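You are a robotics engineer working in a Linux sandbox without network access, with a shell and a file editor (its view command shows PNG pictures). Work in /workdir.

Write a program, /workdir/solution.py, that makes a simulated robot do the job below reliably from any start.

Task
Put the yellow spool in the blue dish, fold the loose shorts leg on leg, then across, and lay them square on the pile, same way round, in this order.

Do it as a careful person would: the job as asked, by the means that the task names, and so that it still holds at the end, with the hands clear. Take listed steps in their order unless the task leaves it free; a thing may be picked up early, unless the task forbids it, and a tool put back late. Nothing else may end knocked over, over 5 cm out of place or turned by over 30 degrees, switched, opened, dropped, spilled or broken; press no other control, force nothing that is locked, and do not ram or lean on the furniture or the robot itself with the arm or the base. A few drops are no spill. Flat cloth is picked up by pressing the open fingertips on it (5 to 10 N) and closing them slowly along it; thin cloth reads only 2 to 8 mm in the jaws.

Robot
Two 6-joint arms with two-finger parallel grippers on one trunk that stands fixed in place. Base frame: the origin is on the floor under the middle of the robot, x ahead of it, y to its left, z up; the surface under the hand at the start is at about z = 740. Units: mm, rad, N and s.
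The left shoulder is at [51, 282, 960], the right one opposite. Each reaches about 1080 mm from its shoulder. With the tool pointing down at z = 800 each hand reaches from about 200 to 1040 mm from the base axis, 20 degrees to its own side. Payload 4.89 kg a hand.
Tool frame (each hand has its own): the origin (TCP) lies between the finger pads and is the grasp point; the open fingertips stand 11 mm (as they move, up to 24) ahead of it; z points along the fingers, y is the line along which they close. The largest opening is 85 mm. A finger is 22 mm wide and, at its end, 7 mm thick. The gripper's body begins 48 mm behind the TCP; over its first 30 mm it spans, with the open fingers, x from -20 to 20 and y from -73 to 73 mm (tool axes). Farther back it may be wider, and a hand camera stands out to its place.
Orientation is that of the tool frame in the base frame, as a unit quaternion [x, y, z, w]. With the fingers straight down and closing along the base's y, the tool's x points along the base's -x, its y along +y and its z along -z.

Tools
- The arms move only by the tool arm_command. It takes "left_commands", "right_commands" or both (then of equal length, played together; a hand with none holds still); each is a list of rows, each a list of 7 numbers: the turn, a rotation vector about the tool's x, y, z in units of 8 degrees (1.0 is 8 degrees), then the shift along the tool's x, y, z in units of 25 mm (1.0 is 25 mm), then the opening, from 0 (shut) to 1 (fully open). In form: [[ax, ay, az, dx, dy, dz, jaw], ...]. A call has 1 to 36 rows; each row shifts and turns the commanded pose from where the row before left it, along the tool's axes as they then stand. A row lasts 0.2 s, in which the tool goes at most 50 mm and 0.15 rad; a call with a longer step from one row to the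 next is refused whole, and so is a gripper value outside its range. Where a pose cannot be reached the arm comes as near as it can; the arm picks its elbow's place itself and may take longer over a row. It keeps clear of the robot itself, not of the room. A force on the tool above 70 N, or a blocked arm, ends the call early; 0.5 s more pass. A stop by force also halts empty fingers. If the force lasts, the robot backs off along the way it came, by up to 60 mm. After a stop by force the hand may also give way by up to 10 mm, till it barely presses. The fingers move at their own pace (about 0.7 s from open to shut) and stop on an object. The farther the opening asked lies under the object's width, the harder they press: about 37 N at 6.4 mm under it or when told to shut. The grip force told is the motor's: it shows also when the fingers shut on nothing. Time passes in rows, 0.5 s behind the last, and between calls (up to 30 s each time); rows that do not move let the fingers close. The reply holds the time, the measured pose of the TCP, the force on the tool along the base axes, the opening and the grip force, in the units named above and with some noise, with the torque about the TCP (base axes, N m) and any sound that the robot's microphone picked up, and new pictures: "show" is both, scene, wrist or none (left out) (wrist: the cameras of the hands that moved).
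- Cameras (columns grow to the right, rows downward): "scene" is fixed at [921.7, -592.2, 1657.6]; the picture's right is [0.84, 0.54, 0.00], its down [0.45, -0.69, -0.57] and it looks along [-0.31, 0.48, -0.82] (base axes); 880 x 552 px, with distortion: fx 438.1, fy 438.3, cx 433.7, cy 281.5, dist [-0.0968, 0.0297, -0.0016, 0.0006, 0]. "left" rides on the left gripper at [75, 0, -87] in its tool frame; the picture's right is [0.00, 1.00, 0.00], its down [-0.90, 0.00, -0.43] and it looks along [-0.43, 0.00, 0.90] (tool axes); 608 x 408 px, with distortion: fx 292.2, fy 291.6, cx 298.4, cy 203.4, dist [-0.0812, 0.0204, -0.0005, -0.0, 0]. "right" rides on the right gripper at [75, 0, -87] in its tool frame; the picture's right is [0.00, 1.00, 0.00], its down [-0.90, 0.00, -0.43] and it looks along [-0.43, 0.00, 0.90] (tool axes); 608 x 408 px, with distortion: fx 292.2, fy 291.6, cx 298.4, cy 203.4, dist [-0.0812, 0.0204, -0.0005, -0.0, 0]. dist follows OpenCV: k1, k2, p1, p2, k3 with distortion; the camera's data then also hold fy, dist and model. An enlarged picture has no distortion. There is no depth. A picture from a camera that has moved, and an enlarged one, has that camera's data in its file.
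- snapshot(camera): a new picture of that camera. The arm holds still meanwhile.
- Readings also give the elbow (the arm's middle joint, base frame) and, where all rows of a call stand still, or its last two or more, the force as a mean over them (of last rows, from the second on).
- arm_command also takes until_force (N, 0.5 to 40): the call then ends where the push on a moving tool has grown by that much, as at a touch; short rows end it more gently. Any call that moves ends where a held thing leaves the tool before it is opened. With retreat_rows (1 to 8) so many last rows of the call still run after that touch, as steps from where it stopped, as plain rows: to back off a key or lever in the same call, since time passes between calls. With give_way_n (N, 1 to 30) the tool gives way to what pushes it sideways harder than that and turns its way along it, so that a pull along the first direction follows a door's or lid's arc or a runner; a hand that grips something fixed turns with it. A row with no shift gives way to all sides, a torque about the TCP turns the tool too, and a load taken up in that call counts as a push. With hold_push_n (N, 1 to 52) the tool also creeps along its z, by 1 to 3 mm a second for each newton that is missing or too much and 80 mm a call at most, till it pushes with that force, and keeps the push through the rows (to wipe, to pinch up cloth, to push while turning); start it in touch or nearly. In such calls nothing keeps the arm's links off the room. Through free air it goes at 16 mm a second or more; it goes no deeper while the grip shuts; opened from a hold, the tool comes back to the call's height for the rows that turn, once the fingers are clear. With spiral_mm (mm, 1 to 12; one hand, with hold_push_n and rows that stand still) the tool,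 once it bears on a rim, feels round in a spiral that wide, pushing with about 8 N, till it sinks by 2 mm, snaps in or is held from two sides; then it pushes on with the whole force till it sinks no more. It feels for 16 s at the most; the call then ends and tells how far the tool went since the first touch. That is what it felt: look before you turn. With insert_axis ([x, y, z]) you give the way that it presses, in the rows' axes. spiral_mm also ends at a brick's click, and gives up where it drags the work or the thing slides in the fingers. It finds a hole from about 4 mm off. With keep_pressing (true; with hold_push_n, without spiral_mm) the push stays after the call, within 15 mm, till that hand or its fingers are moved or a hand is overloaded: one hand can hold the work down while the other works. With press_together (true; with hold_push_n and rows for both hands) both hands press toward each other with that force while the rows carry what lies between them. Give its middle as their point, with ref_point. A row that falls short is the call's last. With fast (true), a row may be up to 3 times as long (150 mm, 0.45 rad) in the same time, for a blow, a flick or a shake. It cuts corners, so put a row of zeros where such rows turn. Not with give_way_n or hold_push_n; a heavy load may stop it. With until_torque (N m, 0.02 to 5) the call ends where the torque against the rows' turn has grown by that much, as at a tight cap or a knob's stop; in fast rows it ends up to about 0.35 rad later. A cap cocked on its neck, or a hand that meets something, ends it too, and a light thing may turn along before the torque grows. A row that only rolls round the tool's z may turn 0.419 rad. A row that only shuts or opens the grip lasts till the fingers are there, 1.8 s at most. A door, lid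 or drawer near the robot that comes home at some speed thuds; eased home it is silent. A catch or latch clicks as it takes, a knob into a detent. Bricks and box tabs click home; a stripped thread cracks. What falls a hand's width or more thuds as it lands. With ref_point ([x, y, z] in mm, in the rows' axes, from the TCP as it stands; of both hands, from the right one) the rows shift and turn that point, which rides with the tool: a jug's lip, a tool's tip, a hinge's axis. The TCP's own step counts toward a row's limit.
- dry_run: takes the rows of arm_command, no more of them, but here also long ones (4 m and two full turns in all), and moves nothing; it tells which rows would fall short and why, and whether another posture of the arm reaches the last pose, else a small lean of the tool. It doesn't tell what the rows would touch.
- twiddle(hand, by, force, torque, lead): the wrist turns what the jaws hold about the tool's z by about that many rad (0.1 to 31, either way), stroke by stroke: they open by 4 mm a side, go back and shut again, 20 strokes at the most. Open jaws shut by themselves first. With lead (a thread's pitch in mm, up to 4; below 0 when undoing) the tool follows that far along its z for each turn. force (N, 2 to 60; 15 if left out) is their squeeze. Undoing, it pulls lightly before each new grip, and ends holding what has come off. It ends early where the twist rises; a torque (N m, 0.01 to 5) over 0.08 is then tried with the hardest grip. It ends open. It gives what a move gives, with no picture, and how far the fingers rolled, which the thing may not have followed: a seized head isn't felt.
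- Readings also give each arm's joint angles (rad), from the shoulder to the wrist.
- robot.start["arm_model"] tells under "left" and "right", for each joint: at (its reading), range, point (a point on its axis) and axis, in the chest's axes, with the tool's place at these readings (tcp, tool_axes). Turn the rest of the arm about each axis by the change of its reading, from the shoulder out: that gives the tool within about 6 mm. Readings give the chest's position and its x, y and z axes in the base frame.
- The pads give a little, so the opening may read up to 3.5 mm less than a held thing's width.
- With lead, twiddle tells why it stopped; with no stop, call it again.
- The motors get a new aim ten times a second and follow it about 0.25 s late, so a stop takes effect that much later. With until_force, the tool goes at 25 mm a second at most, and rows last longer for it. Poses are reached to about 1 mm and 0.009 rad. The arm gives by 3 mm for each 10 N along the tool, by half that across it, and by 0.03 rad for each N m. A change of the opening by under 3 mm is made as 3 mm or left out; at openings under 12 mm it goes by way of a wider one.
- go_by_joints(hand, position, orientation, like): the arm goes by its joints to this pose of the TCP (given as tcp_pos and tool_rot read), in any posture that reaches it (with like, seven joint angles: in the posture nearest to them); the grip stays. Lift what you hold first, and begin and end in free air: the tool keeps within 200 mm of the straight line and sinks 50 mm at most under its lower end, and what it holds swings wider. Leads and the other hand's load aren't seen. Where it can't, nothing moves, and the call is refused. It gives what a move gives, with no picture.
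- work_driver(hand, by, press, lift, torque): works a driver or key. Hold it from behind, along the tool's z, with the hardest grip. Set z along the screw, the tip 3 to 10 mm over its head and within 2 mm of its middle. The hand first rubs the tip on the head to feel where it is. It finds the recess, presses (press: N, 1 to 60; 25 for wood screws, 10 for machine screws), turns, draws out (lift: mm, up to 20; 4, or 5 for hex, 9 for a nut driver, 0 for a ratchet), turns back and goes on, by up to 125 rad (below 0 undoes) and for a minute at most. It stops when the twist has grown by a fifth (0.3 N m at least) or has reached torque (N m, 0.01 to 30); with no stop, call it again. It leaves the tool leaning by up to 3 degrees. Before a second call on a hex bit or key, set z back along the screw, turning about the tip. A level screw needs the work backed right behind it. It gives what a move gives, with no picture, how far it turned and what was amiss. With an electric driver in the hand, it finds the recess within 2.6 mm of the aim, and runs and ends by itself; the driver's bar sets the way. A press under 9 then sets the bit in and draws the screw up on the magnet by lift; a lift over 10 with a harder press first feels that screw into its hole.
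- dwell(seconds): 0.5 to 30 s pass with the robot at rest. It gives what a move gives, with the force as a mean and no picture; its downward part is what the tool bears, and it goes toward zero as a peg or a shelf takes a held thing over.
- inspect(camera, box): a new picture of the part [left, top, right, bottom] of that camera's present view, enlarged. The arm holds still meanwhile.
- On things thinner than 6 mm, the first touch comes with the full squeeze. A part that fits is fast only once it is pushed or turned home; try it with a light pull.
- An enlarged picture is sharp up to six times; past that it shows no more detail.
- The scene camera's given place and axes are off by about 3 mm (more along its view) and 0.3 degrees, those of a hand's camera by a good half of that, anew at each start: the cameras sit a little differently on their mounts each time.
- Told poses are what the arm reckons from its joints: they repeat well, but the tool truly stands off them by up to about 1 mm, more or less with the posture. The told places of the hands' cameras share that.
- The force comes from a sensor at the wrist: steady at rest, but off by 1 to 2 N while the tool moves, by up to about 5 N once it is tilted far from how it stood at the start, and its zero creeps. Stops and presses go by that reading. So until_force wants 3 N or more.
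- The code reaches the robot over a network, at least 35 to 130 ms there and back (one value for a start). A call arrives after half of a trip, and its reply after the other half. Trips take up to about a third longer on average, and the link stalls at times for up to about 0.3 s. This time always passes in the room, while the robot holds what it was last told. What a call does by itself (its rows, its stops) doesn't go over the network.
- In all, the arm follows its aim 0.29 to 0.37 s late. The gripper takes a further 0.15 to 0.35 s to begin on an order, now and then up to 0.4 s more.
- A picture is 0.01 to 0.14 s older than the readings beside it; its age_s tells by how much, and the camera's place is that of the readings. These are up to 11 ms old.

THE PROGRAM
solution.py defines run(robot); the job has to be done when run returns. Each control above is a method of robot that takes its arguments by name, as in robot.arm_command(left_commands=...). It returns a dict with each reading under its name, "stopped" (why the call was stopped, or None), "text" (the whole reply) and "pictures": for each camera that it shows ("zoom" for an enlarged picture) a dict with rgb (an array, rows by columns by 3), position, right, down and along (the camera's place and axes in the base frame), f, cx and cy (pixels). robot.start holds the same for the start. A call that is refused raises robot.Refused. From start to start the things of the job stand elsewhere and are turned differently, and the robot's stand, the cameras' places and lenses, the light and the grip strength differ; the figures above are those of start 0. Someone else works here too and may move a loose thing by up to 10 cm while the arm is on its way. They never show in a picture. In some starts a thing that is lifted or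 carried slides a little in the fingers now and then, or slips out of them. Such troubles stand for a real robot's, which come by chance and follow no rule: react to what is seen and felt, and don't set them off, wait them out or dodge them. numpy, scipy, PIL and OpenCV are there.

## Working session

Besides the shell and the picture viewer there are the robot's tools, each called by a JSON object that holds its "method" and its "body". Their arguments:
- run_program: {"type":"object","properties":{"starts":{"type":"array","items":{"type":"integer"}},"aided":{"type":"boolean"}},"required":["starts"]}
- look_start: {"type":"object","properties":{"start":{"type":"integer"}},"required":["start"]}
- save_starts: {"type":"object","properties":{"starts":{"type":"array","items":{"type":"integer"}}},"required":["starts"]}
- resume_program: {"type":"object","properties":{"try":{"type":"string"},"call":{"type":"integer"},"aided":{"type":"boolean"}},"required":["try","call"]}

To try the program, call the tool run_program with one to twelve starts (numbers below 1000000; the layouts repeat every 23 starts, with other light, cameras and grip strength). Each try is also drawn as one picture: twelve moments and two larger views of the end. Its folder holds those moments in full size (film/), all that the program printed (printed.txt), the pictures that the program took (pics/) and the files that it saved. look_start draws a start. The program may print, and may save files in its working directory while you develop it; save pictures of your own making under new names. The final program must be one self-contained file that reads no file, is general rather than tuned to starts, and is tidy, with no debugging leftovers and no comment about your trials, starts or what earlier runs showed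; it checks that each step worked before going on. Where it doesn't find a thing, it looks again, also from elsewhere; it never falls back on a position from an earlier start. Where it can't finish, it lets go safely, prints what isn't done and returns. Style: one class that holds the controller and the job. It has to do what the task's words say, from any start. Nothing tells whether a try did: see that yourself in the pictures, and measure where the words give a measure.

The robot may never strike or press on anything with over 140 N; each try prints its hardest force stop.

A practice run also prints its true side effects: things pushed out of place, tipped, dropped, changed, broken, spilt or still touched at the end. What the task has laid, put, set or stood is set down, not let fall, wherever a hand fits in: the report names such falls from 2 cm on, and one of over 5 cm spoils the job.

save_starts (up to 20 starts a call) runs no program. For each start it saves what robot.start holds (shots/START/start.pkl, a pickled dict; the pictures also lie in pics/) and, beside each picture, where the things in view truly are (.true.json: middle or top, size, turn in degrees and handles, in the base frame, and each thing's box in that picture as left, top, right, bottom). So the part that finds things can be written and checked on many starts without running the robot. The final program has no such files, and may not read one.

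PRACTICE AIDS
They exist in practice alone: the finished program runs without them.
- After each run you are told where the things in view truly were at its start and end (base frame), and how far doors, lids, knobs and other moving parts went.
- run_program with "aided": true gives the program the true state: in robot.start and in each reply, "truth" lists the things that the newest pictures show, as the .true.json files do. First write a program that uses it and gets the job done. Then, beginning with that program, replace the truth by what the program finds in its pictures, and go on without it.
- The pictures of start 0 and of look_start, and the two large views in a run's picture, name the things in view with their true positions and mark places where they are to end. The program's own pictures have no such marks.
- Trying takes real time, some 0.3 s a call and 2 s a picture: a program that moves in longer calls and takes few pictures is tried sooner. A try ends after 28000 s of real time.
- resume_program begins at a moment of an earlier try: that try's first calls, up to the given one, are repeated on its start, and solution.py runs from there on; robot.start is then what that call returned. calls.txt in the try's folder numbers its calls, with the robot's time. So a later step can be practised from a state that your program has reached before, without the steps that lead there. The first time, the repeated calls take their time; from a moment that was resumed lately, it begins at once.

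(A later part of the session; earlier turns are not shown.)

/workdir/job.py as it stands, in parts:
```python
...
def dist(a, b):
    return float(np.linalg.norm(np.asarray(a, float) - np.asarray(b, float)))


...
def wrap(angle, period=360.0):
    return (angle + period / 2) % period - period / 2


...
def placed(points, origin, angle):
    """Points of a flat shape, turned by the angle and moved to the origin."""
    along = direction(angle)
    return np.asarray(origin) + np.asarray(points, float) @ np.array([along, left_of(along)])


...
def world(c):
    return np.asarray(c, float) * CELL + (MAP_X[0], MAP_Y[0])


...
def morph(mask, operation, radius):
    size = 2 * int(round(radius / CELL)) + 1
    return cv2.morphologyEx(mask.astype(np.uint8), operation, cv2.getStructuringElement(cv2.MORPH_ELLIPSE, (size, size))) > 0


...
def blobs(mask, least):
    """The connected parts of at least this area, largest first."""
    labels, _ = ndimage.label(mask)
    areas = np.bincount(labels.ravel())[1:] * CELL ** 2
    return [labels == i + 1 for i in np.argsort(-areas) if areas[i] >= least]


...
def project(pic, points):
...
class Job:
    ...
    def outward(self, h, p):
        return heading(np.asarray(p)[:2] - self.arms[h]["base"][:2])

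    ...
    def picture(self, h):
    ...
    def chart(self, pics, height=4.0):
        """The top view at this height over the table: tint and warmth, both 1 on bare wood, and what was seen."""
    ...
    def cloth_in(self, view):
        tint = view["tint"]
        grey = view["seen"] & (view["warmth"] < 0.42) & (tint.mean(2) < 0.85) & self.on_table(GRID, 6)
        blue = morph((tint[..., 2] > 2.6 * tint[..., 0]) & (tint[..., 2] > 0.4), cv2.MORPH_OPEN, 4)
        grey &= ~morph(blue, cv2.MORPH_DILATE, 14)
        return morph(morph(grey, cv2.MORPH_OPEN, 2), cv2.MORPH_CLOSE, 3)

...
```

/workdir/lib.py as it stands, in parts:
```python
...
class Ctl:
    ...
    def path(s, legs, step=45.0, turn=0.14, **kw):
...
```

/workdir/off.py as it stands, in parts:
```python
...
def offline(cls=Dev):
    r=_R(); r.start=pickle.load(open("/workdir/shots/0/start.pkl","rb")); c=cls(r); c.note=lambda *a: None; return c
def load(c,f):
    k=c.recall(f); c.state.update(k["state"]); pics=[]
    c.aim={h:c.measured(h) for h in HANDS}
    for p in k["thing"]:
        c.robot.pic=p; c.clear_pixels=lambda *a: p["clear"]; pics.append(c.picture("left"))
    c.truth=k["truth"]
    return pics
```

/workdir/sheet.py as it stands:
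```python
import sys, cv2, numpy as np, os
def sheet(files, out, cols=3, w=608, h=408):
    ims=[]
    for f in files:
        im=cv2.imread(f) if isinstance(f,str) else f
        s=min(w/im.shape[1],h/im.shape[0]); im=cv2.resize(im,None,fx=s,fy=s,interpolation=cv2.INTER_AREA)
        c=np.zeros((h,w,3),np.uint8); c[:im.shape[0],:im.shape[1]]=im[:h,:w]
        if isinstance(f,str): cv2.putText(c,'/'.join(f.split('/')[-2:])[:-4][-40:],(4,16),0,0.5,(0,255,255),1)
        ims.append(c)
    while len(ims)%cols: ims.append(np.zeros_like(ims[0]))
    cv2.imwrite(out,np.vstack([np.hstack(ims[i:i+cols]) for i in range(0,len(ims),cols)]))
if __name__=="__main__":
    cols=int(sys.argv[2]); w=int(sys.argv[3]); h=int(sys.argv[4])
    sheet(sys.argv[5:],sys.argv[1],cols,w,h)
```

View /workdir/start0/pics/000_scene.png

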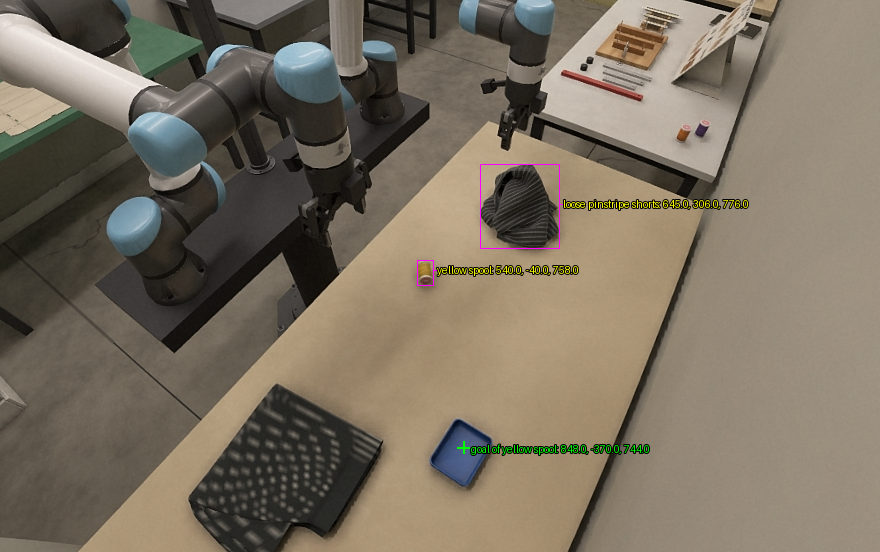

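```bash
cd /workdir && cat off.py; ls shots | head -40 | tr '\n' ' '; ls shots/0 shots/0/pics; python3 -c "
import json,glob
print(json.dumps(json.load(open(glob.glob('shots/0/pics/*scene*true.json')[0])))[:2500])"; ls v; cat zoom.py; cat peeks.py
```

```text
from dev import *
import glob
class _R:
    def snapshot(self, camera): return {"pictures": {camera: self.pic}}
def offline(cls=Dev):
    r=_R(); r.start=pickle.load(open("/workdir/shots/0/start.pkl","rb")); c=cls(r); c.note=lambda *a: None; return c
def load(c,f):
    k=c.recall(f); c.state.update(k["state"]); pics=[]
    c.aim={h:c.measured(h) for h in HANDS}
    for p in k["thing"]:
        c.robot.pic=p; c.clear_pixels=lambda *a: p["clear"]; pics.append(c.picture("left"))
    c.truth=k["truth"]
    return pics
0 1 10 11 12 13 14 15 16 17 18 19 2 20 21 22 3 4 5 6 7 8 9 shots/0:
pics
start.pkl

shots/0/pics:
000_left.json
000_left.png
000_left.true.json
000_right.json
000_right.png
000_right.true.json
000_scene.json
000_scene.png
000_scene.true.json
{"time_s": 0.0, "things": [{"name": "yellow spool", "centre": [540.0, -40.0, 758.0], "size": [35.0, 35.0, 52.0], "yaw": -140.0, "tilt": 90, "foot_top_z": [740.0, 775.0], "box": [417, 260, 433, 285]}, {"name": "fold dish", "top": [848.0, -370.0, 744.0], "size": [104.0, 84.0], "yaw": -90.0}, {"name": "loose pinstripe shorts", "centre": [645.0, 306.0, 776.0], "corners": [[755.0, 215.0, 743.0], [651.0, 426.0, 741.0], [538.0, 340.0, 793.0], [633.0, 176.0, 741.0]], "top_z": 866.0, "own_corners": [[594.0, 303.0, 741.0], [634.0, 191.0, 741.0], [743.0, 212.0, 744.0], [721.0, 361.0, 742.0]], "lies_open": 0.17, "neck": [686.0, 239.0, 741.0], "box": [480, 164, 559, 248]}]}
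a.jpg
cal.py
lay.py
s.jpg
sheet0.jpg
sheet1.jpg
sheet2.jpg
sheet3.jpg
sp.py
t.py
t2.py
t3.py
import sys; sys.path.insert(0,"/workdir")
from off import *
c=offline(); ims=[]; out,half,px=sys.argv[1],float(sys.argv[2]),int(sys.argv[3])
for f in sys.argv[4:]:
    f,*ctr=f.split("@"); pics=load(c,glob.glob(f)[0]); mid=np.array([float(x) for x in ctr[0].split(",")]) if ctr else np.r_[c.shorts_at,746]
    g=np.linspace(half,-half,px); P=np.dstack([*np.meshgrid(mid[0]+g,mid[1]+g,indexing="ij"),np.full((px,px),mid[2])])
    im=np.zeros((px,px,3),np.float32); best=np.full((px,px),np.inf)
    for p in pics:
        u,v,d=(a.astype(np.float32) for a in project(p,P)); cost=np.hypot(1.5*np.linalg.norm(P[...,:2]-p["position"][:2],axis=2),p["position"][2]-740)
        use=(cv2.remap(p["clear"].astype(np.uint8),u,v,0)>0)&(cost<best); wood=np.median((p["rgb"]/np.maximum(p["tint"],1e-3)).reshape(-1,3),axis=0)
        im[use]=(cv2.remap(p["rgb"].astype(np.float32),u,v,cv2.INTER_CUBIC)/wood)[use]; best[use]=cost[use]
    im=np.ascontiguousarray((np.clip(im*[1.0,.92,.8],0,1)**0.7*255).astype(np.uint8)[...,::-1]); t=c.true_cloth()
    if t and "own_corners" in t:
        for q,col in zip(t["own_corners"]+[t["neck"]],[(0,0,255),(0,128,255),(255,255,0),(255,0,0),(255,0,255)]):
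            o=(half-(np.array(q[:2])-mid[:2]))/(2*half)*px; cv2.circle(im,(int(o[1]),int(o[0])),3,col,-1); cv2.putText(im,str(int(q[2]-740)),(int(o[1])+4,int(o[0])),0,0.45,col,1)
    cv2.putText(im,f[5:-4],(3,14),0,0.45,(255,0,0),1); ims.append(im)
n=max(1,1920//px); ims+=[np.zeros_like(ims[0])]*(-len(ims)%min(n,len(ims)))
cv2.imwrite(out,np.vstack([np.hstack(ims[i:i+n]) for i in range(0,len(ims),n)]))
import sys,glob,cv2,numpy as np
out,h=sys.argv[1],int(sys.argv[2]); ims=[]
for pat in sys.argv[3:]:
    for f in sorted(glob.glob(pat)):
        im=cv2.imread(f)
        if "scene" in f: im=im[60:460,120:716]
        im=cv2.resize(im,(int(h*1.49),h),interpolation=cv2.INTER_AREA); im=(255*(im/255.)**0.75).astype(np.uint8); cv2.putText(im,f[5:-4].replace("start",""),(3,14),0,0.45,(255,0,0),1); ims.append(im)
n=1920//ims[0].shape[1]; ims+=[np.zeros_like(ims[0])]*(-len(ims)%min(n,len(ims)))
cv2.imwrite(out,np.vstack([np.hstack(ims[i:i+n]) for i in range(0,len(ims),n)]))
```

```bash
cd /workdir && cat v/t3.py | head -40; python3 - <<'E'
import json,glob,pickle
for n in range(23):
    names=set()
    for f in glob.glob(f'shots/{n}/pics/*true.json'):
        for t in json.load(open(f))['things']: names.add(t['name'])
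    print(n,names)
E
ls runs | tr '\n' ' '
```

```text
import sys; sys.path.insert(0,"/workdir")
from off import *
c=offline()
for f in ("009_start4/k_12_look","009_start0/k_12_look","009_start0/k_14_look"):
    pics=load(c,f"/workdir/runs/{f}.pkl"); v=c.chart(pics); m=c.loose_cloth(v); o,a,_=c.fit(shorts_outline(),m); r=placed(outline(m)-o,(0,0),-a)
    s1=np.median(r[r[:,0]>r[:,0].max()-20][:,0]); r[:,0]+=462-s1
    print(f,[(s,round(np.ptp(r[abs(r[:,0]-s)<3][:,1])/2)) for s in (70,100,130,160,190,220,250,280,300,340,380,420,450)])
    mid=r[abs(r[:,1])<70]; mid=mid[mid[:,0]>200]; print("  crotch",mid[:,0].min(),[(s,round(np.ptp(mid[abs(mid[:,0]-s)<3][:,1])/2)) for s in (300,340,380,420,445)])
0 {'loose pinstripe shorts', 'yellow spool', 'fold dish'}
1 {'blue dish', 'loose pinstripe shorts', 'yellow spool', 'fold dish'}
2 {'blue dish', 'loose pinstripe shorts', 'yellow spool', 'fold dish'}
3 {'blue dish', 'loose pinstripe shorts', 'yellow spool', 'fold dish'}
4 {'blue dish', 'loose pinstripe shorts', 'yellow spool', 'fold dish'}
5 {'loose pinstripe shorts', 'fold dish', 'yellow spool', 'folded pinstripe shorts', 'blue dish'}
6 {'loose pinstripe shorts', 'yellow spool', 'fold dish'}
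7 {'folded pinstripe shorts', 'loose pinstripe shorts', 'yellow spool', 'fold dish'}
8 {'blue dish', 'loose pinstripe shorts', 'yellow spool', 'fold dish'}
9 {'folded pinstripe shorts', 'loose pinstripe shorts', 'yellow spool', 'fold dish'}
10 {'loose pinstripe shorts', 'fold dish', 'yellow spool', 'folded pinstripe shorts', 'blue dish'}
11 {'loose pinstripe shorts', 'fold dish', 'yellow spool', 'folded pinstripe shorts', 'blue dish'}
12 {'blue dish', 'loose pinstripe shorts', 'yellow spool', 'fold dish'}
13 {'folded pinstripe shorts', 'loose pinstripe shorts', 'yellow spool', 'fold dish'}
14 {'loose pinstripe shorts', 'fold dish', 'yellow spool', 'folded pinstripe shorts', 'blue dish'}
15 {'loose pinstripe shorts', 'fold dish', 'yellow spool', 'folded pinstripe shorts', 'blue dish'}
16 {'folded pinstripe shorts', 'loose pinstripe shorts', 'yellow spool', 'fold dish'}
17 {'blue dish', 'loose pinstripe shorts', 'yellow spool', 'fold dish'}
18 {'loose pinstripe shorts', 'fold dish', 'yellow spool', 'folded pinstripe shorts', 'blue dish'}
19 {'blue dish', 'loose pinstripe shorts', 'yellow spool', 'fold dish'}
20 {'folded pinstripe shorts', 'loose pinstripe shorts', 'yellow spool', 'fold dish'}
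21 {'loose pinstripe shorts', 'fold dish', 'yellow spool', 'folded pinstripe shorts', 'blue dish'}
22 {'blue dish', 'loose pinstripe shorts', 'yellow spool', 'fold dish'}
003_start0 004_start0 005_start0 005_start1 005_start4 005_start6 006_start1 006_start10 006_start12 006_start17 006_start19 006_start2 006_start21 006_start22 006_start3 006_start6 006_start7 006_start8 007_start0 008_start7 009_start0 009_start1 009_start17 009_start4 009_start7 009_start8 010_start0 010_start1 010_start10 010_start6 010_start7 010_start8 011_start1 012_start0 013_start1 014_start1 015_start1 016_start1 017_start1 
```

```bash
cd /workdir && cat v/lay.py; ls; ls /tmp/*.py /tmp/*.pkl /tmp/*.json 2>/dev/null
```

```text
import json,glob,pickle,numpy as np
for s in range(23):
    f=glob.glob(f"/workdir/shots/{s}/**/*scene*.true.json",recursive=True)[0]
    t=json.load(open(f))
    if s==0: print(json.dumps(t)[:1800])
    t=t if isinstance(t,list) else t.get("things",t)
    print(s,[(x["name"][:12],[round(v) for v in (x.get("centre") or x.get("middle") or x.get("top"))[:2]],x.get("yaw_deg",x.get("turn"))) for x in t])
m=pickle.load(open("/workdir/shots/0/start.pkl","rb"))["arm_model"]["left"]
print(m["range"],m["at"])
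__pycache__
core.py
crop.py
dev.py
job.py
lib.py
off.py
peeks.py
pics
queue.txt
res.sh
runs
sheet.py
shots
solution.py
start0
t1.py
t2.py
t3.py
v
zoom.py
```

```bash
cd /workdir && cat > v/layouts.py <<'E'
import sys; sys.path.insert(0,"/workdir")
from off import *
out={}
for n in range(23):
    st=pickle.load(open(f"/workdir/shots/{n}/start.pkl","rb")); c=offline(); 
    T={t["name"]:t for f in glob.glob(f"/workdir/shots/{n}/pics/*true.json") for t in json.load(open(f))["things"]}
    p=dict(st["pictures"]["scene"]); c.robot.pic=p; c.clear_pixels=lambda *a: np.ones(p["rgb"].shape[:2],bool); pic=c.picture("left")
    v=c.chart([pic],0); wood=blobs(morph(v["seen"]&(v["warmth"]>0.6),cv2.MORPH_OPEN,10),0)[0]
    rows=np.where(wood.sum(1)>0.3*wood.sum(1).max())[0]; cols=np.where(wood.sum(0)>0.3*wood.sum(0).max())[0]
    c.table=world([(rows[0],cols[0]),(rows[-1],cols[-1])])
    tb=c.table.copy(); c.table[0,1]=-1300
    v=c.chart([pic],32); parts=[b for b in blobs(c.cloth_in(v),15000) if GRID[b].mean(0)[1]<-300]
    m=ndimage.binary_fill_holes(parts[0]); o,a,mis=c.fit(FOLDED,m,range(-20,21,10))
    d=T["fold dish"]; t=T.get("folded pinstripe shorts")
    out[n]=dict(origin=o.tolist(),angle=a,dish=d["top"][:2],dish_yaw=d["yaw"],table=tb.tolist())
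    print(n,np.round(o),round(a,1),round(mis),"dish",d["top"][:2],np.round(placed(np.array(d["top"][:2])-o,(0,0),-a)),tb.ravel(), t and (np.round(placed(o-t["centre"][:2],(0,0),-t["yaw"]-90)),t["yaw"]+90), "R",round(dist(placed((0,-20),o,a),c.arms["left"]["base"][:2])))
json.dump(out,open("/workdir/v/layouts.json","w"))
E
python3 v/layouts.py
```

```text
0 [ 446. -485.] 5.7 24 dish [848.0, -370.0] [411.  74.] [ 350. -578. 1108.  630.] None R 1003Traceback (most recent call last):
  File "/workdir/v/layouts.py", line 13, in <module>
    m=ndimage.binary_fill_holes(parts[0]); o,a,mis=c.fit(FOLDED,m,range(-20,21,10))
                                ~~~~~^^^
IndexError: list index out of range
```

```bash
cd /workdir && cat > v/layouts.py <<'E'
import sys; sys.path.insert(0,"/workdir")
from off import *
out={}; c=offline()
for n in range(23):
    T={t["name"]:t for f in glob.glob(f"/workdir/shots/{n}/pics/*true.json") for t in json.load(open(f))["things"]}
    tb=None
    for f in sorted(glob.glob(f"/workdir/runs/0*_start{n}/k_*.pkl")):
        k=pickle.load(open(f,"rb"))
        if not isinstance(k,dict): continue
        for t in k.get("truth") or []: T.setdefault(t["name"],t)
        x=k.get("mem",k).get("table"); tb=x if x is not None else tb
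        if "folded pinstripe shorts" in T and tb is not None: break
    d=T["fold dish"]; t=T.get("folded pinstripe shorts")
    if t is None: print(n,"?",d); continue
    a=wrap(t["yaw"]+90); o=placed((-131,137),t["centre"][:2],a)
    if n==5: print(t)
    out[n]=dict(origin=o.tolist(),angle=a,dish=d["top"][:2],dish_yaw=d["yaw"],table=None if tb is None else tb.tolist())
    print(n,np.round(o),round(a,1),"dish",d["top"][:2],np.round(placed(np.array(d["top"][:2])-o,(0,0),-a)),None if tb is None else tb.ravel(), "R",round(dist(placed((0,-20),o,a),c.arms["left"]["base"][:2])), "radial", round(c.outward("left",o)-a))
json.dump(out,open("/workdir/v/layouts.json","w"))
E
python3 v/layouts.py; python3 v/t.py 2>&1 | grep pile
```

```text
0 [ 442. -487.] 6.0 dish [848.0, -370.0] [416.  74.] [ 348. -946. 1106.  648.] R 1004 radial -73
1 [ 286. -424.] 8.0 dish [698.0, -320.0] [422.  45.] [ 346. -898.  954.  698.] R 893 radial -83
2 [ 575. -524.] -23.0 dish [535.0, -300.0] [-124.  190.] [ 256. -998. 1006.  600.] R 1088 radial -38
3 [ 283. -411.] 12.0 dish [698.0, -320.0] [425.   3.] [ 254. -900.  948.  694.] R 881 radial -87
4 [ 542. -435.] 16.0 dish [848.0, -270.0] [339.  75.] [ 350. -850. 1108.  742.] R 1002 radial -77
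{'name': 'folded pinstripe shorts', 'centre': [554.0, -564.0, 748.0], 'size': [317.0, 278.0, 16.0], 'yaw': -83.0, 'tilt': 0, 'foot_top_z': [737.0, 758.0]}
5 [ 407. -444.] 7.0 dish [798.0, -420.0] [391. -24.] None R 951 radial -75
6 [ 420. -499.] -6.0 dish [798.0, -420.0] [368. 118.] [  344. -1002.  1054.   598.] R 1005 radial -63
7 [ 456. -584.] -1.0 dish [898.0, -620.0] [442. -29.] [  392. -1198.  1152.   404.] R 1098 radial -67
8 [ 509. -401.] 5.0 dish [588.0, -161.0] [100. 232.] [ 296. -946. 1054.  652.] R 954 radial -66
9 [ 488. -350.] -1.0 dish [898.0, -320.0] [409.  37.] None R 898 radial -60
10 [ 326. -640.] 9.0 dish [748.0, -570.0] [428.   3.] [  252. -1154.  1004.   446.] R 1113 radial -85
11 [ 536. -469.] -21.0 dish [748.0, -370.0] [163. 169.] None R 1022 radial -41
12 [ 278. -385.] -1.0 dish [698.0, -370.0] [419.  22.] [ 256. -948.  952.  648.] R 853 radial -74
13 [ 427. -356.] 7.0 dish [848.0, -370.0] [416. -65.] None R 878 radial -72
14 [ 512. -469.] -8.0 dish [848.0, -370.0] [319. 145.] None R 1014 radial -55
15 [ 345. -473.] -10.0 dish [698.0, -420.0] [339. 114.] None R 956 radial -62
16 [ 452. -238.] -7.0 dish [848.0, -270.0] [397.  17.] None R 782 radial -52
17 [ 694. -400.] -14.0 dish [731.0, -117.0] [-33. 284.] [ 446. -950. 1202.  646.] R 1049 radial -38
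18 [ 274. -462.] 12.0 dish [698.0, -470.0] [413. -96.] None R 928 radial -88
19 [ 465. -456.] -5.0 dish [798.0, -370.0] [324. 115.] [ 296. -948. 1054.  648.] R 983 radial -60
20 [ 510. -240.] -19.0 dish [848.0, -270.0] [330.  82.] None R 811 radial -37
21 [ 311. -381.] 5.0 dish [698.0, -370.0] [387. -23.] [ 252. -952.  954.  650.] R 859 radial -78
22 [ 584. -529.] -2.0 dish [848.0, -420.0] [260. 118.] [ 346. -998. 1106.  600.] R 1101 radial -59
6_start1 [[200.0, -900.0], [954.0, 700.0]] pile [-126.6  149.6] -2.9
_start10 [[254.0, -1154.0], [1004.0, 446.0]] pile [-125.9  149.5] -3.6
_start12 [[200.0, -946.0], [952.0, 648.0]] pile [-131.4  141.8] -0.4
_start17 [[446.0, -948.0], [1202.0, 646.0]] pile [-126.5  148. ] -3.1
_start19 [[296.0, -946.0], [1052.0, 648.0]] pile [-130.8  143.9] -0.9
6_start2 [[256.0, -996.0], [1006.0, 600.0]] pile [-126.6  150.8] -2.9
_start21 [[200.0, -950.0], [954.0, 650.0]] pile [-127.3  147.5] -2.9
_start22 [[348.0, -998.0], [1104.0, 598.0]] pile [-129.9  147.3] -1.9
6_start3 [[200.0, -900.0], [948.0, 692.0]] pile [-130.7  148.8] -2.9
6_start6 [[296.0, -1002.0], [1052.0, 598.0]] pile [-133.4  142.8] -1.1
6_start7 [[392.0, -1198.0], [1152.0, 404.0]] pile [-132.   149.1] -2.3
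6_start8 [[298.0, -946.0], [1054.0, 650.0]] pile [-126.   151.3] -3.1
```

```bash
cd /workdir && python3 - <<'E'
import json,glob,pickle
for n in range(23):
    seen=set()
    for f in glob.glob(f'shots/{n}/pics/*true.json'):
        for t in json.load(open(f))['things']:
            if t['name'].startswith('folded') and str(t) not in seen: seen.add(str(t)); print(n,t)
for f in ['runs/010_start0/k_34_look.pkl','runs/010_start1/k_34_look.pkl']+glob.glob('runs/010_start[01]/k_*end.pkl')+glob.glob('runs/010_start[01]/k_*pile.pkl'):
    print(f); 
    for t in pickle.load(open(f,'rb'))['truth']: print('   ',t)
E
ls runs/010_start0; cat runs/010_start0/printed.txt | tail; grep -n "" runs/010_start0/calls.txt | sed -n 85,125p
```

```text
5 {'name': 'folded pinstripe shorts', 'centre': [569.0, -553.0, 764.0], 'size': [317.0, 278.0, 16.0], 'yaw': -81.0, 'tilt': 0, 'foot_top_z': [756.0, 772.0], 'box': [294, 151, 399, 239]}
5 {'name': 'folded pinstripe shorts', 'centre': [554.0, -564.0, 748.0], 'size': [317.0, 278.0, 16.0], 'yaw': -83.0, 'tilt': 0, 'foot_top_z': [737.0, 758.0], 'box': [300, 211, 399, 243]}
5 {'name': 'folded pinstripe shorts', 'centre': [569.0, -553.0, 764.0], 'size': [317.0, 278.0, 16.0], 'yaw': -81.0, 'tilt': 0, 'foot_top_z': [756.0, 772.0], 'box': [-17, -16, 295, 175]}
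5 {'name': 'folded pinstripe shorts', 'centre': [554.0, -564.0, 748.0], 'size': [317.0, 278.0, 16.0], 'yaw': -83.0, 'tilt': 0, 'foot_top_z': [737.0, 758.0]}
5 {'name': 'folded pinstripe shorts', 'centre': [569.0, -553.0, 764.0], 'size': [317.0, 278.0, 16.0], 'yaw': -81.0, 'tilt': 0, 'foot_top_z': [756.0, 772.0]}
7 {'name': 'folded pinstripe shorts', 'centre': [604.0, -709.0, 764.0], 'size': [317.0, 278.0, 16.0], 'yaw': -88.0, 'tilt': 0, 'foot_top_z': [756.0, 772.0], 'box': [266, 146, 424, 257]}
7 {'name': 'folded pinstripe shorts', 'centre': [585.0, -723.0, 748.0], 'size': [317.0, 278.0, 16.0], 'yaw': -91.0, 'tilt': 0, 'foot_top_z': [737.0, 758.0], 'box': [277, 152, 423, 260]}
7 {'name': 'folded pinstripe shorts', 'centre': [604.0, -709.0, 764.0], 'size': [317.0, 278.0, 16.0], 'yaw': -88.0, 'tilt': 0, 'foot_top_z': [756.0, 772.0], 'box': [33, 31, 258, 218]}
7 {'name': 'folded pinstripe shorts', 'centre': [585.0, -723.0, 748.0], 'size': [317.0, 278.0, 16.0], 'yaw': -91.0, 'tilt': 0, 'foot_top_z': [737.0, 758.0], 'box': [39, 28, 241, 209]}
7 {'name': 'folded pinstripe shorts', 'centre': [604.0, -709.0, 764.0], 'size': [317.0, 278.0, 16.0], 'yaw': -88.0, 'tilt': 0, 'foot_top_z': [756.0, 772.0]}
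7 {'name': 'folded pinstripe shorts', 'centre': [585.0, -723.0, 748.0], 'size': [317.0, 278.0, 16.0], 'yaw': -91.0, 'tilt': 0, 'foot_top_z': [737.0, 758.0]}
9 {'name': 'folded pinstripe shorts', 'centre': [617.0, -489.0, 764.0], 'size': [317.0, 278.0, 16.0], 'yaw': -91.0, 'tilt': 0, 'foot_top_z': [756.0, 772.0], 'box': [244, 365, 437, 551]}
9 {'name': 'folded pinstripe shorts', 'centre': [617.0, -489.0, 764.0], 'size': [317.0, 278.0, 16.0], 'yaw': -91.0, 'tilt': 0, 'foot_top_z': [756.0, 772.0], 'box': [-17, 10, 213, 210]}
9 {'name': 'folded pinstripe shorts', 'centre': [617.0, -489.0, 764.0], 'size': [317.0, 278.0, 16.0], 'yaw': -91.0, 'tilt': 0, 'foot_top_z': [756.0, 772.0]}
10 {'name': 'folded pinstripe shorts', 'centre': [491.0, -746.0, 764.0], 'size': [317.0, 278.0, 16.0], 'yaw': -78.0, 'tilt': 0, 'foot_top_z': [756.0, 772.0], 'box': [470, 130, 582, 214]}
10 {'name': 'folded pinstripe shorts', 'centre': [477.0, -755.0, 748.0], 'size': [317.0, 278.0, 16.0], 'yaw': -81.0, 'tilt': 0, 'foot_top_z': [737.0, 758.0], 'box': [470, 151, 585, 219]}
10 {'name': 'folded pinstripe shorts', 'centre': [491.0, -746.0, 764.0], 'size': [317.0, 278.0, 16.0], 'yaw': -78.0, 'tilt': 0, 'foot_top_z': [756.0, 772.0], 'box': [-17, -13, 172, 202]}
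10 {'name': 'folded pinstripe shorts', 'centre': [477.0, -755.0, 748.0], 'size': [317.0, 278.0, 16.0], 'yaw': -81.0, 'tilt': 0, 'foot_top_z': [737.0, 758.0], 'box': [86, -12, 143, 105]}
10 {'name': 'folded pinstripe shorts', 'centre': [491.0, -746.0, 764.0], 'size': [317.0, 278.0, 16.0], 'yaw': -78.0, 'tilt': 0, 'foot_top_z': [756.0, 772.0]}
10 {'name': 'folded pinstripe shorts', 'centre': [477.0, -755.0, 748.0], 'size': [317.0, 278.0, 16.0], 'yaw': -81.0, 'tilt': 0, 'foot_top_z': [737.0, 758.0]}
11 {'name': 'folded pinstripe shorts', 'centre': [620.0, -649.0, 764.0], 'size': [317.0, 278.0, 16.0], 'yaw': -108.0, 'tilt': 0, 'foot_top_z': [756.0, 772.0], 'box': [253, 432, 547, 573]}
11 {'name': 'folded pinstripe shorts', 'centre': [609.0, -644.0, 748.0], 'size': [317.0, 278.0, 16.0], 'yaw': -111.0, 'tilt': 0, 'foot_top_z': [737.0, 758.0], 'box': [254, 530, 540, 573]}
11 {'name': 'folded pinstripe shorts', 'centre': [620.0, -649.0, 764.0], 'size': [317.0, 278.0, 16.0], 'yaw': -108.0, 'tilt': 0, 'foot_top_z': [756.0, 772.0], 'box': [-16, 64, 139, 294]}
11 {'name': 'folded pinstripe shorts', 'centre': [609.0, -644.0, 748.0], 'size': [317.0, 278.0, 16.0], 'yaw': -111.0, 'tilt': 0, 'foot_top_z': [737.0, 758.0], 'box': [-17, 53, 145, 227]}
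11 {'name': 'folded pinstripe shorts', 'centre': [620.0, -649.0, 764.0], 'size': [317.0, 278.0, 16.0], 'yaw': -108.0, 'tilt': 0, 'foot_top_z': [756.0, 772.0]}
11 {'name': 'folded pinstripe shorts', 'centre': [609.0, -644.0, 748.0], 'size': [317.0, 278.0, 16.0], 'yaw': -111.0, 'tilt': 0, 'foot_top_z': [737.0, 758.0]}
13 {'name': 'folded pinstripe shorts', 'centre': [589.0, -466.0, 764.0], 'size': [317.0, 278.0, 16.0], 'yaw': -81.0, 'tilt': 0, 'foot_top_z': [756.0, 772.0], 'box': [300, 111, 455, 227]}
13 {'name': 'folded pinstripe shorts', 'centre': [574.0, -476.0, 748.0], 'size': [317.0, 278.0, 16.0], 'yaw': -83.0, 'tilt': 0, 'foot_top_z': [737.0, 758.0], 'box': [311, 181, 454, 230]}
13 {'name': 'folded pinstripe shorts', 'centre': [589.0, -466.0, 764.0], 'size': [317.0, 278.0, 16.0], 'yaw': -81.0, 'tilt': 0, 'foot_top_z': [756.0, 772.0], 'box': [-16, 58, 245, 277]}
13 {'name': 'folded pinstripe shorts', 'centre': [574.0, -476.0, 748.0], 'size': [317.0, 278.0, 16.0], 'yaw': -83.0, 'tilt': 0, 'foot_top_z': [737.0, 758.0], 'box': [-17, 61, 215, 163]}
13 {'name': 'folded pinstripe shorts', 'centre': [589.0, -466.0, 764.0], 'size': [317.0, 278.0, 16.0], 'yaw': -81.0, 'tilt': 0, 'foot_top_z': [756.0, 772.0], 'box': [-17, 213, 2, 243]}
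13 {'name': 'folded pinstripe shorts', 'centre': [574.0, -476.0, 748.0], 'size': [317.0, 278.0, 16.0], 'yaw': -83.0, 'tilt': 0, 'foot_top_z': [737.0, 758.0], 'box': [-17, 204, 5, 237]}
14 {'name': 'folded pinstripe shorts', 'centre': [643.0, -618.0, 764.0], 'size': [317.0, 278.0, 16.0], 'yaw': -95.0, 'tilt': 0, 'foot_top_z': [756.0, 772.0], 'box': [268, 142, 384, 220]}
14 {'name': 'folded pinstripe shorts', 'centre': [623.0, -623.0, 748.0], 'size': [317.0, 278.0, 16.0], 'yaw': -98.0, 'tilt': 0, 'foot_top_z': [737.0, 758.0], 'box': [275, 146, 384, 222]}
14 {'name': 'folded pinstripe shorts', 'centre': [643.0, -618.0, 764.0], 'size': [317.0, 278.0, 16.0], 'yaw': -95.0, 'tilt': 0, 'foot_top_z': [756.0, 772.0], 'box': [-16, 82, 176, 280]}
14 {'name': 'folded pinstripe shorts', 'centre': [623.0, -623.0, 748.0], 'size': [317.0, 278.0, 16.0], 'yaw': -98.0, 'tilt': 0, 'foot_top_z': [737.0, 758.0], 'box': [-17, 73, 172, 212]}
14 {'name': 'folded pinstripe shorts', 'centre': [643.0, -618.0, 764.0], 'size': [317.0, 278.0, 16.0], 'yaw': -95.0, 'tilt': 0, 'foot_top_z': [756.0, 772.0]}
14 {'name': 'folded pinstripe shorts', 'centre': [623.0, -623.0, 748.0], 'size': [317.0, 278.0, 16.0], 'yaw': -98.0, 'tilt': 0, 'foot_top_z': [737.0, 758.0]}
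15 {'name': 'folded pinstripe shorts', 'centre': [450.0, -631.0, 764.0], 'size': [317.0, 278.0, 16.0], 'yaw': -100.0, 'tilt': 0, 'foot_top_z': [756.0, 772.0], 'box': [357, 498, 598, 574]}
15 {'name': 'folded pinstripe shorts', 'centre': [450.0, -631.0, 764.0], 'size': [317.0, 278.0, 16.0], 'yaw': -100.0, 'tilt': 0, 'foot_top_z': [756.0, 772.0], 'box': [-11, -14, 188, 97]}
15 {'name': 'folded pinstripe shorts', 'centre': [450.0, -631.0, 764.0], 'size': [317.0, 278.0, 16.0], 'yaw': -100.0, 'tilt': 0, 'foot_top_z': [756.0, 772.0]}
16 {'name': 'folded pinstripe shorts', 'centre': [585.0, -384.0, 764.0], 'size': [317.0, 278.0, 16.0], 'yaw': -94.0, 'tilt': 0, 'foot_top_z': [756.0, 772.0], 'box': [365, 151, 511, 249]}
16 {'name': 'folded pinstripe shorts', 'centre': [565.0, -390.0, 748.0], 'size': [317.0, 278.0, 16.0], 'yaw': -97.0, 'tilt': 0, 'foot_top_z': [737.0, 758.0], 'box': [367, 180, 514, 253]}
16 {'name': 'folded pinstripe shorts', 'centre': [585.0, -384.0, 764.0], 'size': [317.0, 278.0, 16.0], 'yaw': -94.0, 'tilt': 0, 'foot_top_z': [756.0, 772.0], 'box': [25, 43, 244, 247]}
16 {'name': 'folded pinstripe shorts', 'centre': [565.0, -390.0, 748.0], 'size': [317.0, 278.0, 16.0], 'yaw': -97.0, 'tilt': 0, 'foot_top_z': [737.0, 758.0], 'box': [32, 35, 243, 227]}
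16 {'name': 'folded pinstripe shorts', 'centre': [585.0, -384.0, 764.0], 'size': [317.0, 278.0, 16.0], 'yaw': -94.0, 'tilt': 0, 'foot_top_z': [756.0, 772.0]}
16 {'name': 'folded pinstripe shorts', 'centre': [565.0, -390.0, 748.0], 'size': [317.0, 278.0, 16.0], 'yaw': -97.0, 'tilt': 0, 'foot_top_z': [737.0, 758.0]}
18 {'name': 'folded pinstripe shorts', 'centre': [446.0, -561.0, 764.0], 'size': [317.0, 278.0, 16.0], 'yaw': -76.0, 'tilt': 0, 'foot_top_z': [756.0, 772.0], 'box': [400, 399, 706, 573]}
18 {'name': 'folded pinstripe shorts', 'centre': [431.0, -569.0, 748.0], 'size': [317.0, 278.0, 16.0], 'yaw': -78.0, 'tilt': 0, 'foot_top_z': [737.0, 758.0], 'box': [402, 459, 707, 573]}
18 {'name': 'folded pinstripe shorts', 'centre': [446.0, -561.0, 764.0], 'size': [317.0, 278.0, 16.0], 'yaw': -76.0, 'tilt': 0, 'foot_top_z': [756.0, 772.0], 'box': [47, -15, 346, 174]}
18 {'name': 'folded pinstripe shorts', 'centre': [431.0, -569.0, 748.0], 'size': [317.0, 278.0, 16.0], 'yaw': -78.0, 'tilt': 0, 'foot_top_z': [737.0, 758.0], 'box': [190, 143, 203, 166]}
18 {'name': 'folded pinstripe shorts', 'centre': [446.0, -561.0, 764.0], 'size': [317.0, 278.0, 16.0], 'yaw': -76.0, 'tilt': 0, 'foot_top_z': [756.0, 772.0]}
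18 {'name': 'folded pinstripe shorts', 'centre': [431.0, -569.0, 748.0], 'size': [317.0, 278.0, 16.0], 'yaw': -78.0, 'tilt': 0, 'foot_top_z': [737.0, 758.0]}
20 {'name': 'folded pinstripe shorts', 'centre': [602.0, -415.0, 764.0], 'size': [317.0, 278.0, 16.0], 'yaw': -106.0, 'tilt': 0, 'foot_top_z': [756.0, 772.0], 'box': [233, 377, 493, 574]}
20 {'name': 'folded pinstripe shorts', 'centre': [589.0, -412.0, 748.0], 'size': [317.0, 278.0, 16.0], 'yaw': -109.0, 'tilt': 0, 'foot_top_z': [737.0, 758.0], 'box': [234, 460, 489, 574]}
20 {'name': 'folded pinstripe shorts', 'centre': [602.0, -415.0, 764.0], 'size': [317.0, 278.0, 16.0], 'yaw': -106.0, 'tilt': 0, 'foot_top_z': [756.0, 772.0], 'box': [6, 38, 226, 268]}
20 {'name': 'folded pinstripe shorts', 'centre': [589.0, -412.0, 748.0], 'size': [317.0, 278.0, 16.0], 'yaw': -109.0, 'tilt': 0, 'foot_top_z': [737.0, 758.0], 'box': [19, 30, 229, 227]}
20 {'name': 'folded pinstripe shorts', 'centre': [602.0, -415.0, 764.0], 'size': [317.0, 278.0, 16.0], 'yaw': -106.0, 'tilt': 0, 'foot_top_z': [756.0, 772.0]}
20 {'name': 'folded pinstripe shorts', 'centre': [589.0, -412.0, 748.0], 'size': [317.0, 278.0, 16.0], 'yaw': -109.0, 'tilt': 0, 'foot_top_z': [737.0, 758.0]}
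21 {'name': 'folded pinstripe shorts', 'centre': [469.0, -495.0, 764.0], 'size': [317.0, 278.0, 16.0], 'yaw': -83.0, 'tilt': 0, 'foot_top_z': [756.0, 772.0], 'box': [207, 136, 371, 249]}
21 {'name': 'folded pinstripe shorts', 'centre': [453.0, -506.0, 748.0], 'size': [317.0, 278.0, 16.0], 'yaw': -85.0, 'tilt': 0, 'foot_top_z': [737.0, 758.0], 'box': [210, 180, 371, 253]}
21 {'name': 'folded pinstripe shorts', 'centre': [469.0, -495.0, 764.0], 'size': [317.0, 278.0, 16.0], 'yaw': -83.0, 'tilt': 0, 'foot_top_z': [756.0, 772.0], 'box': [2, -16, 286, 164]}
21 {'name': 'folded pinstripe shorts', 'centre': [453.0, -506.0, 748.0], 'size': [317.0, 278.0, 16.0], 'yaw': -85.0, 'tilt': 0, 'foot_top_z': [737.0, 758.0], 'box': [136, 138, 144, 155]}
21 {'name': 'folded pinstripe shorts', 'centre': [469.0, -495.0, 764.0], 'size': [317.0, 278.0, 16.0], 'yaw': -83.0, 'tilt': 0, 'foot_top_z': [756.0, 772.0]}
21 {'name': 'folded pinstripe shorts', 'centre': [453.0, -506.0, 748.0], 'size': [317.0, 278.0, 16.0], 'yaw': -85.0, 'tilt': 0, 'foot_top_z': [737.0, 758.0]}
runs/010_start0/k_34_look.pkl
    {'name': 'yellow spool', 'centre': [850.0, -367.0, 762.0], 'size': [35.0, 35.0, 52.0], 'yaw': 90.0, 'tilt': 90, 'foot_top_z': [742.0, 782.0]}
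    {'name': 'fold dish', 'top': [848.0, -370.0, 744.0], 'size': [104.0, 84.0], 'yaw': -90.0}
    {'name': 'loose pinstripe shorts', 'centre': [637.0, 5.0, 751.0], 'corners': [[699.0, -166.0, 743.0], [783.0, 140.0, 756.0], [522.0, 124.0, 766.0], [524.0, -133.0, 746.0]], 'top_z': 780.0, 'own_corners': [[706.0, -155.0, 746.0], [662.0, -127.0, 746.0], [784.0, -32.0, 779.0], [800.0, -15.0, 750.0]], 'lies_open': 0.3, 'neck': [784.0, 132.0, 761.0]}
    {'name': 'blue dish', 'centre': [848.0, -370.0, 751.0], 'size': [110.0, 90.0, 22.0], 'yaw': -90.0, 'tilt': 0, 'foot_top_z': [740.0, 762.0]}
runs/010_start1/k_34_look.pkl
    {'name': 'yellow spool', 'centre': [698.0, -317.0, 762.0], 'size': [35.0, 35.0, 52.0], 'yaw': 90.0, 'tilt': 90, 'foot_top_z': [741.0, 783.0]}
    {'name': 'fold dish', 'top': [698.0, -320.0, 744.0], 'size': [104.0, 84.0], 'yaw': -90.0}
    {'name': 'loose pinstripe shorts', 'centre': [635.0, 3.0, 750.0], 'corners': [[691.0, -166.0, 751.0], [780.0, 144.0, 761.0], [522.0, 137.0, 761.0], [530.0, -147.0, 749.0]], 'top_z': 777.0, 'own_corners': [[691.0, -166.0, 751.0], [710.0, -144.0, 762.0], [794.0, -40.0, 750.0], [781.0, -36.0, 761.0]], 'lies_open': 0.3, 'neck': [780.0, 144.0, 761.0]}
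    {'name': 'blue dish', 'centre': [698.0, -320.0, 751.0], 'size': [110.0, 90.0, 22.0], 'yaw': -90.0, 'tilt': 0, 'foot_top_z': [740.0, 762.0]}
runs/010_start0/k_39_end.pkl
    {'name': 'yellow spool', 'centre': [870.0, -436.0, 762.0], 'size': [35.0, 35.0, 52.0], 'yaw': -75.0, 'tilt': 90, 'foot_top_z': [738.0, 785.0]}
    {'name': 'fold dish', 'top': [859.0, -403.0, 744.0], 'size': [104.0, 84.0], 'yaw': -74.0}
    {'name': 'loose pinstripe shorts', 'centre': [632.0, -521.0, 781.0], 'corners': [[786.0, -384.0, 752.0], [687.0, -287.0, 753.0], [462.0, -628.0, 785.0], [644.0, -702.0, 775.0]], 'top_z': 816.0, 'own_corners': [[696.0, -291.0, 743.0], [678.0, -619.0, 777.0], [719.0, -656.0, 793.0], [769.0, -336.0, 755.0]], 'lies_open': 0.32, 'neck': [735.0, -498.0, 773.0]}
    {'name': 'folded pinstripe shorts', 'centre': [587.0, -610.0, 764.0], 'size': [317.0, 278.0, 16.0], 'yaw': -84.0, 'tilt': 0, 'foot_top_z': [756.0, 772.0]}
    {'name': 'folded pinstripe shorts', 'centre': [571.0, -621.0, 748.0], 'size': [317.0, 278.0, 16.0], 'yaw': -86.0, 'tilt': 0, 'foot_top_z': [737.0, 758.0]}
runs/010_start1/k_39_end.pkl
    {'name': 'yellow spool', 'centre': [698.0, -355.0, 762.0], 'size': [35.0, 35.0, 52.0], 'yaw': -90.0, 'tilt': 90, 'foot_top_z': [738.0, 785.0]}
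    {'name': 'fold dish', 'top': [698.0, -320.0, 744.0], 'size': [104.0, 84.0], 'yaw': -90.0}
    {'name': 'loose pinstripe shorts', 'centre': [472.0, -462.0, 782.0], 'corners': [[653.0, -387.0, 742.0], [459.0, -277.0, 746.0], [292.0, -572.0, 789.0], [339.0, -647.0, 785.0]], 'top_z': 829.0, 'own_corners': [[508.0, -552.0, 786.0], [614.0, -301.0, 742.0], [653.0, -387.0, 742.0], [548.0, -569.0, 783.0]], 'lies_open': 0.31, 'neck': [564.0, -519.0, 773.0]}
    {'name': 'folded pinstripe shorts', 'centre': [435.0, -541.0, 764.0], 'size': [317.0, 278.0, 16.0], 'yaw': -82.0, 'tilt': 0, 'foot_top_z': [756.0, 772.0]}
    {'name': 'folded pinstripe shorts', 'centre': [420.0, -552.0, 748.0], 'size': [317.0, 278.0, 16.0], 'yaw': -84.0, 'tilt': 0, 'foot_top_z': [737.0, 758.0]}
runs/010_start0/k_04_pile.pkl
    {'name': 'yellow spool', 'centre': [850.0, -367.0, 762.0], 'size': [35.0, 35.0, 52.0], 'yaw': 90.0, 'tilt': 90, 'foot_top_z': [742.0, 782.0]}
    {'name': 'fold dish', 'top': [848.0, -370.0, 744.0], 'size': [104.0, 84.0], 'yaw': -90.0}
    {'name': 'loose pinstripe shorts', 'centre': [645.0, 306.0, 776.0], 'corners': [[755.0, 215.0, 743.0], [651.0, 426.0, 741.0], [538.0, 340.0, 793.0], [633.0, 176.0, 741.0]], 'top_z': 866.0, 'own_corners': [[594.0, 303.0, 741.0], [634.0, 191.0, 741.0], [743.0, 212.0, 744.0], [721.0, 361.0, 742.0]], 'lies_open': 0.17, 'neck': [686.0, 239.0, 741.0]}
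    {'name': 'folded pinstripe shorts', 'centre': [587.0, -610.0, 764.0], 'size': [317.0, 278.0, 16.0], 'yaw': -84.0, 'tilt': 0, 'foot_top_z': [756.0, 772.0]}
    {'name': 'folded pinstripe shorts', 'centre': [571.0, -621.0, 748.0], 'size': [317.0, 278.0, 16.0], 'yaw': -86.0, 'tilt': 0, 'foot_top_z': [737.0, 758.0]}
runs/010_start1/k_04_pile.pkl
    {'name': 'yellow spool', 'centre': [698.0, -317.0, 762.0], 'size': [35.0, 35.0, 52.0], 'yaw': 90.0, 'tilt': 90, 'foot_top_z': [741.0, 783.0]}
    {'name': 'fold dish', 'top': [698.0, -320.0, 744.0], 'size': [104.0, 84.0], 'yaw': -90.0}
    {'name': 'loose pinstripe shorts', 'centre': [459.0, 385.0, 776.0], 'corners': [[555.0, 280.0, 743.0], [490.0, 498.0, 741.0], [357.0, 433.0, 794.0], [426.0, 259.0, 765.0]], 'top_z': 867.0, 'own_corners': [[408.0, 389.0, 741.0], [432.0, 273.0, 741.0], [543.0, 279.0, 744.0], [541.0, 429.0, 742.0]], 'lies_open': 0.17, 'neck': [491.0, 313.0, 741.0]}
    {'name': 'folded pinstripe shorts', 'centre': [435.0, -541.0, 764.0], 'size': [317.0, 278.0, 16.0], 'yaw': -82.0, 'tilt': 0, 'foot_top_z': [756.0, 772.0]}
    {'name': 'folded pinstripe shorts', 'centre': [420.0, -552.0, 748.0], 'size': [317.0, 278.0, 16.0], 'yaw': -84.0, 'tilt': 0, 'foot_top_z': [737.0, 758.0]}
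calls.txt
film
film.png
k_04_pile.pkl
k_06_look.pkl
k_09_tail.pkl
k_11_tail.pkl
k_13_look.pkl
k_16_look.pkl
k_25_look.pkl
k_34_look.pkl
k_39_end.pkl
log.txt
m_01_survey.png
m_02_survey.png
m_03_survey.png
m_05_pile.png
m_07_look.png
m_08_fit.png
m_10_tail.png
m_12_tail.png
m_14_look.png
m_15_fit.png
m_17_look.png
m_18_fit.png
m_26_look.png
m_27_fit.png
m_35_look.png
m_36_fit.png
m_40_end.png
p_19_pinched_scene.jpg
p_20_pinched_left.jpg
p_21_pinched_right.jpg
p_22_carried_scene.jpg
p_23_carried_left.jpg
p_24_carried_right.jpg
p_28_pinched_scene.jpg
p_29_pinched_left.jpg
p_30_pinched_right.jpg
p_31_hung_scene.jpg
p_32_hung_left.jpg
p_33_hung_right.jpg
p_37_hung_scene.jpg
p_38_hung_right.jpg
pics
printed.txt
solution.py
85:85 168.4 s arm_command
86:86 168.5 s snapshot
87:87 168.6 s snapshot
88:88 170.3 s arm_command
89:89 170.4 s snapshot
90:90 170.4 s snapshot
91:91 175.1 s arm_command
92:92 176.4 s arm_command
93:93 180.3 s arm_command
94:94 181.4 s arm_command
95:95 181.5 s snapshot
96:96 181.6 s snapshot
97:97 181.6 s snapshot
98:98 184.0 s arm_command
99:99 184.0 s snapshot
100:100 184.1 s snapshot
101:101 184.1 s snapshot
102:102 187.5 s arm_command
103:103 190.1 s arm_command
104:104 193.2 s arm_command
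105:105 193.3 s snapshot
106:106 193.3 s snapshot
107:107 196.4 s arm_command
108:108 199.4 s arm_command
109:109 200.7 s arm_command
110:110 208.7 s arm_command
111:111 210.5 s arm_command
112:112 217.4 s arm_command
113:113 217.4 s snapshot
114:114 217.5 s snapshot
115:115 221.2 s arm_command
116:116 223.4 s arm_command
117:117 226.7 s arm_command
118:118 226.8 s snapshot
```

```bash
cd /workdir && cat > v/pilebox.py <<'E'
import sys; sys.path.insert(0,"/workdir")
from off import *
c=offline(); ims=[]
for f in ("010_start0/k_04_pile","010_start1/k_04_pile","010_start7/k_04_pile"):
    pics=load(c,glob.glob(f"/workdir/runs/{f[:-9]}*_pile.pkl")[0]); T=[t for t in c.truth if t["name"].startswith("folded")]
    half,px=230,620; mid=np.r_[T[0]["centre"][:2],770]; a=T[0]["yaw"]+90
    g=np.linspace(half,-half,px); uv=np.dstack(np.meshgrid(g,g,indexing="ij")); P=np.dstack([placed(uv,mid[:2],a),np.full((px,px),mid[2])])
    p=pics[0]; u,v,d=(x.astype(np.float32) for x in project(p,P)); im=cv2.remap(p["rgb"],u,v,cv2.INTER_CUBIC)
    im=np.ascontiguousarray(((im/255.)**0.6*255).astype(np.uint8)[...,::-1])
    def pix(q): r=placed(np.asarray(q)-mid[:2],(0,0),-a); return np.int32(np.round((half-r[:,::-1])/(2*half)*px))
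    for t,col in zip(T,((0,0,255),(255,0,0))):
        cv2.polylines(im,[pix(placed(np.array([(1,1),(1,-1),(-1,-1),(-1,1)])*t["size"][:2]/2,t["centre"][:2],t["yaw"]))],True,col,1)
    cv2.polylines(im,[pix(placed(FOLDED,*c.target))],True,(0,255,0),1) if c.target else 0
    ims.append(im)
cv2.imwrite("/workdir/v/s.jpg",np.hstack(ims))
E
python3 v/pilebox.py
```

```text
(no output)
```

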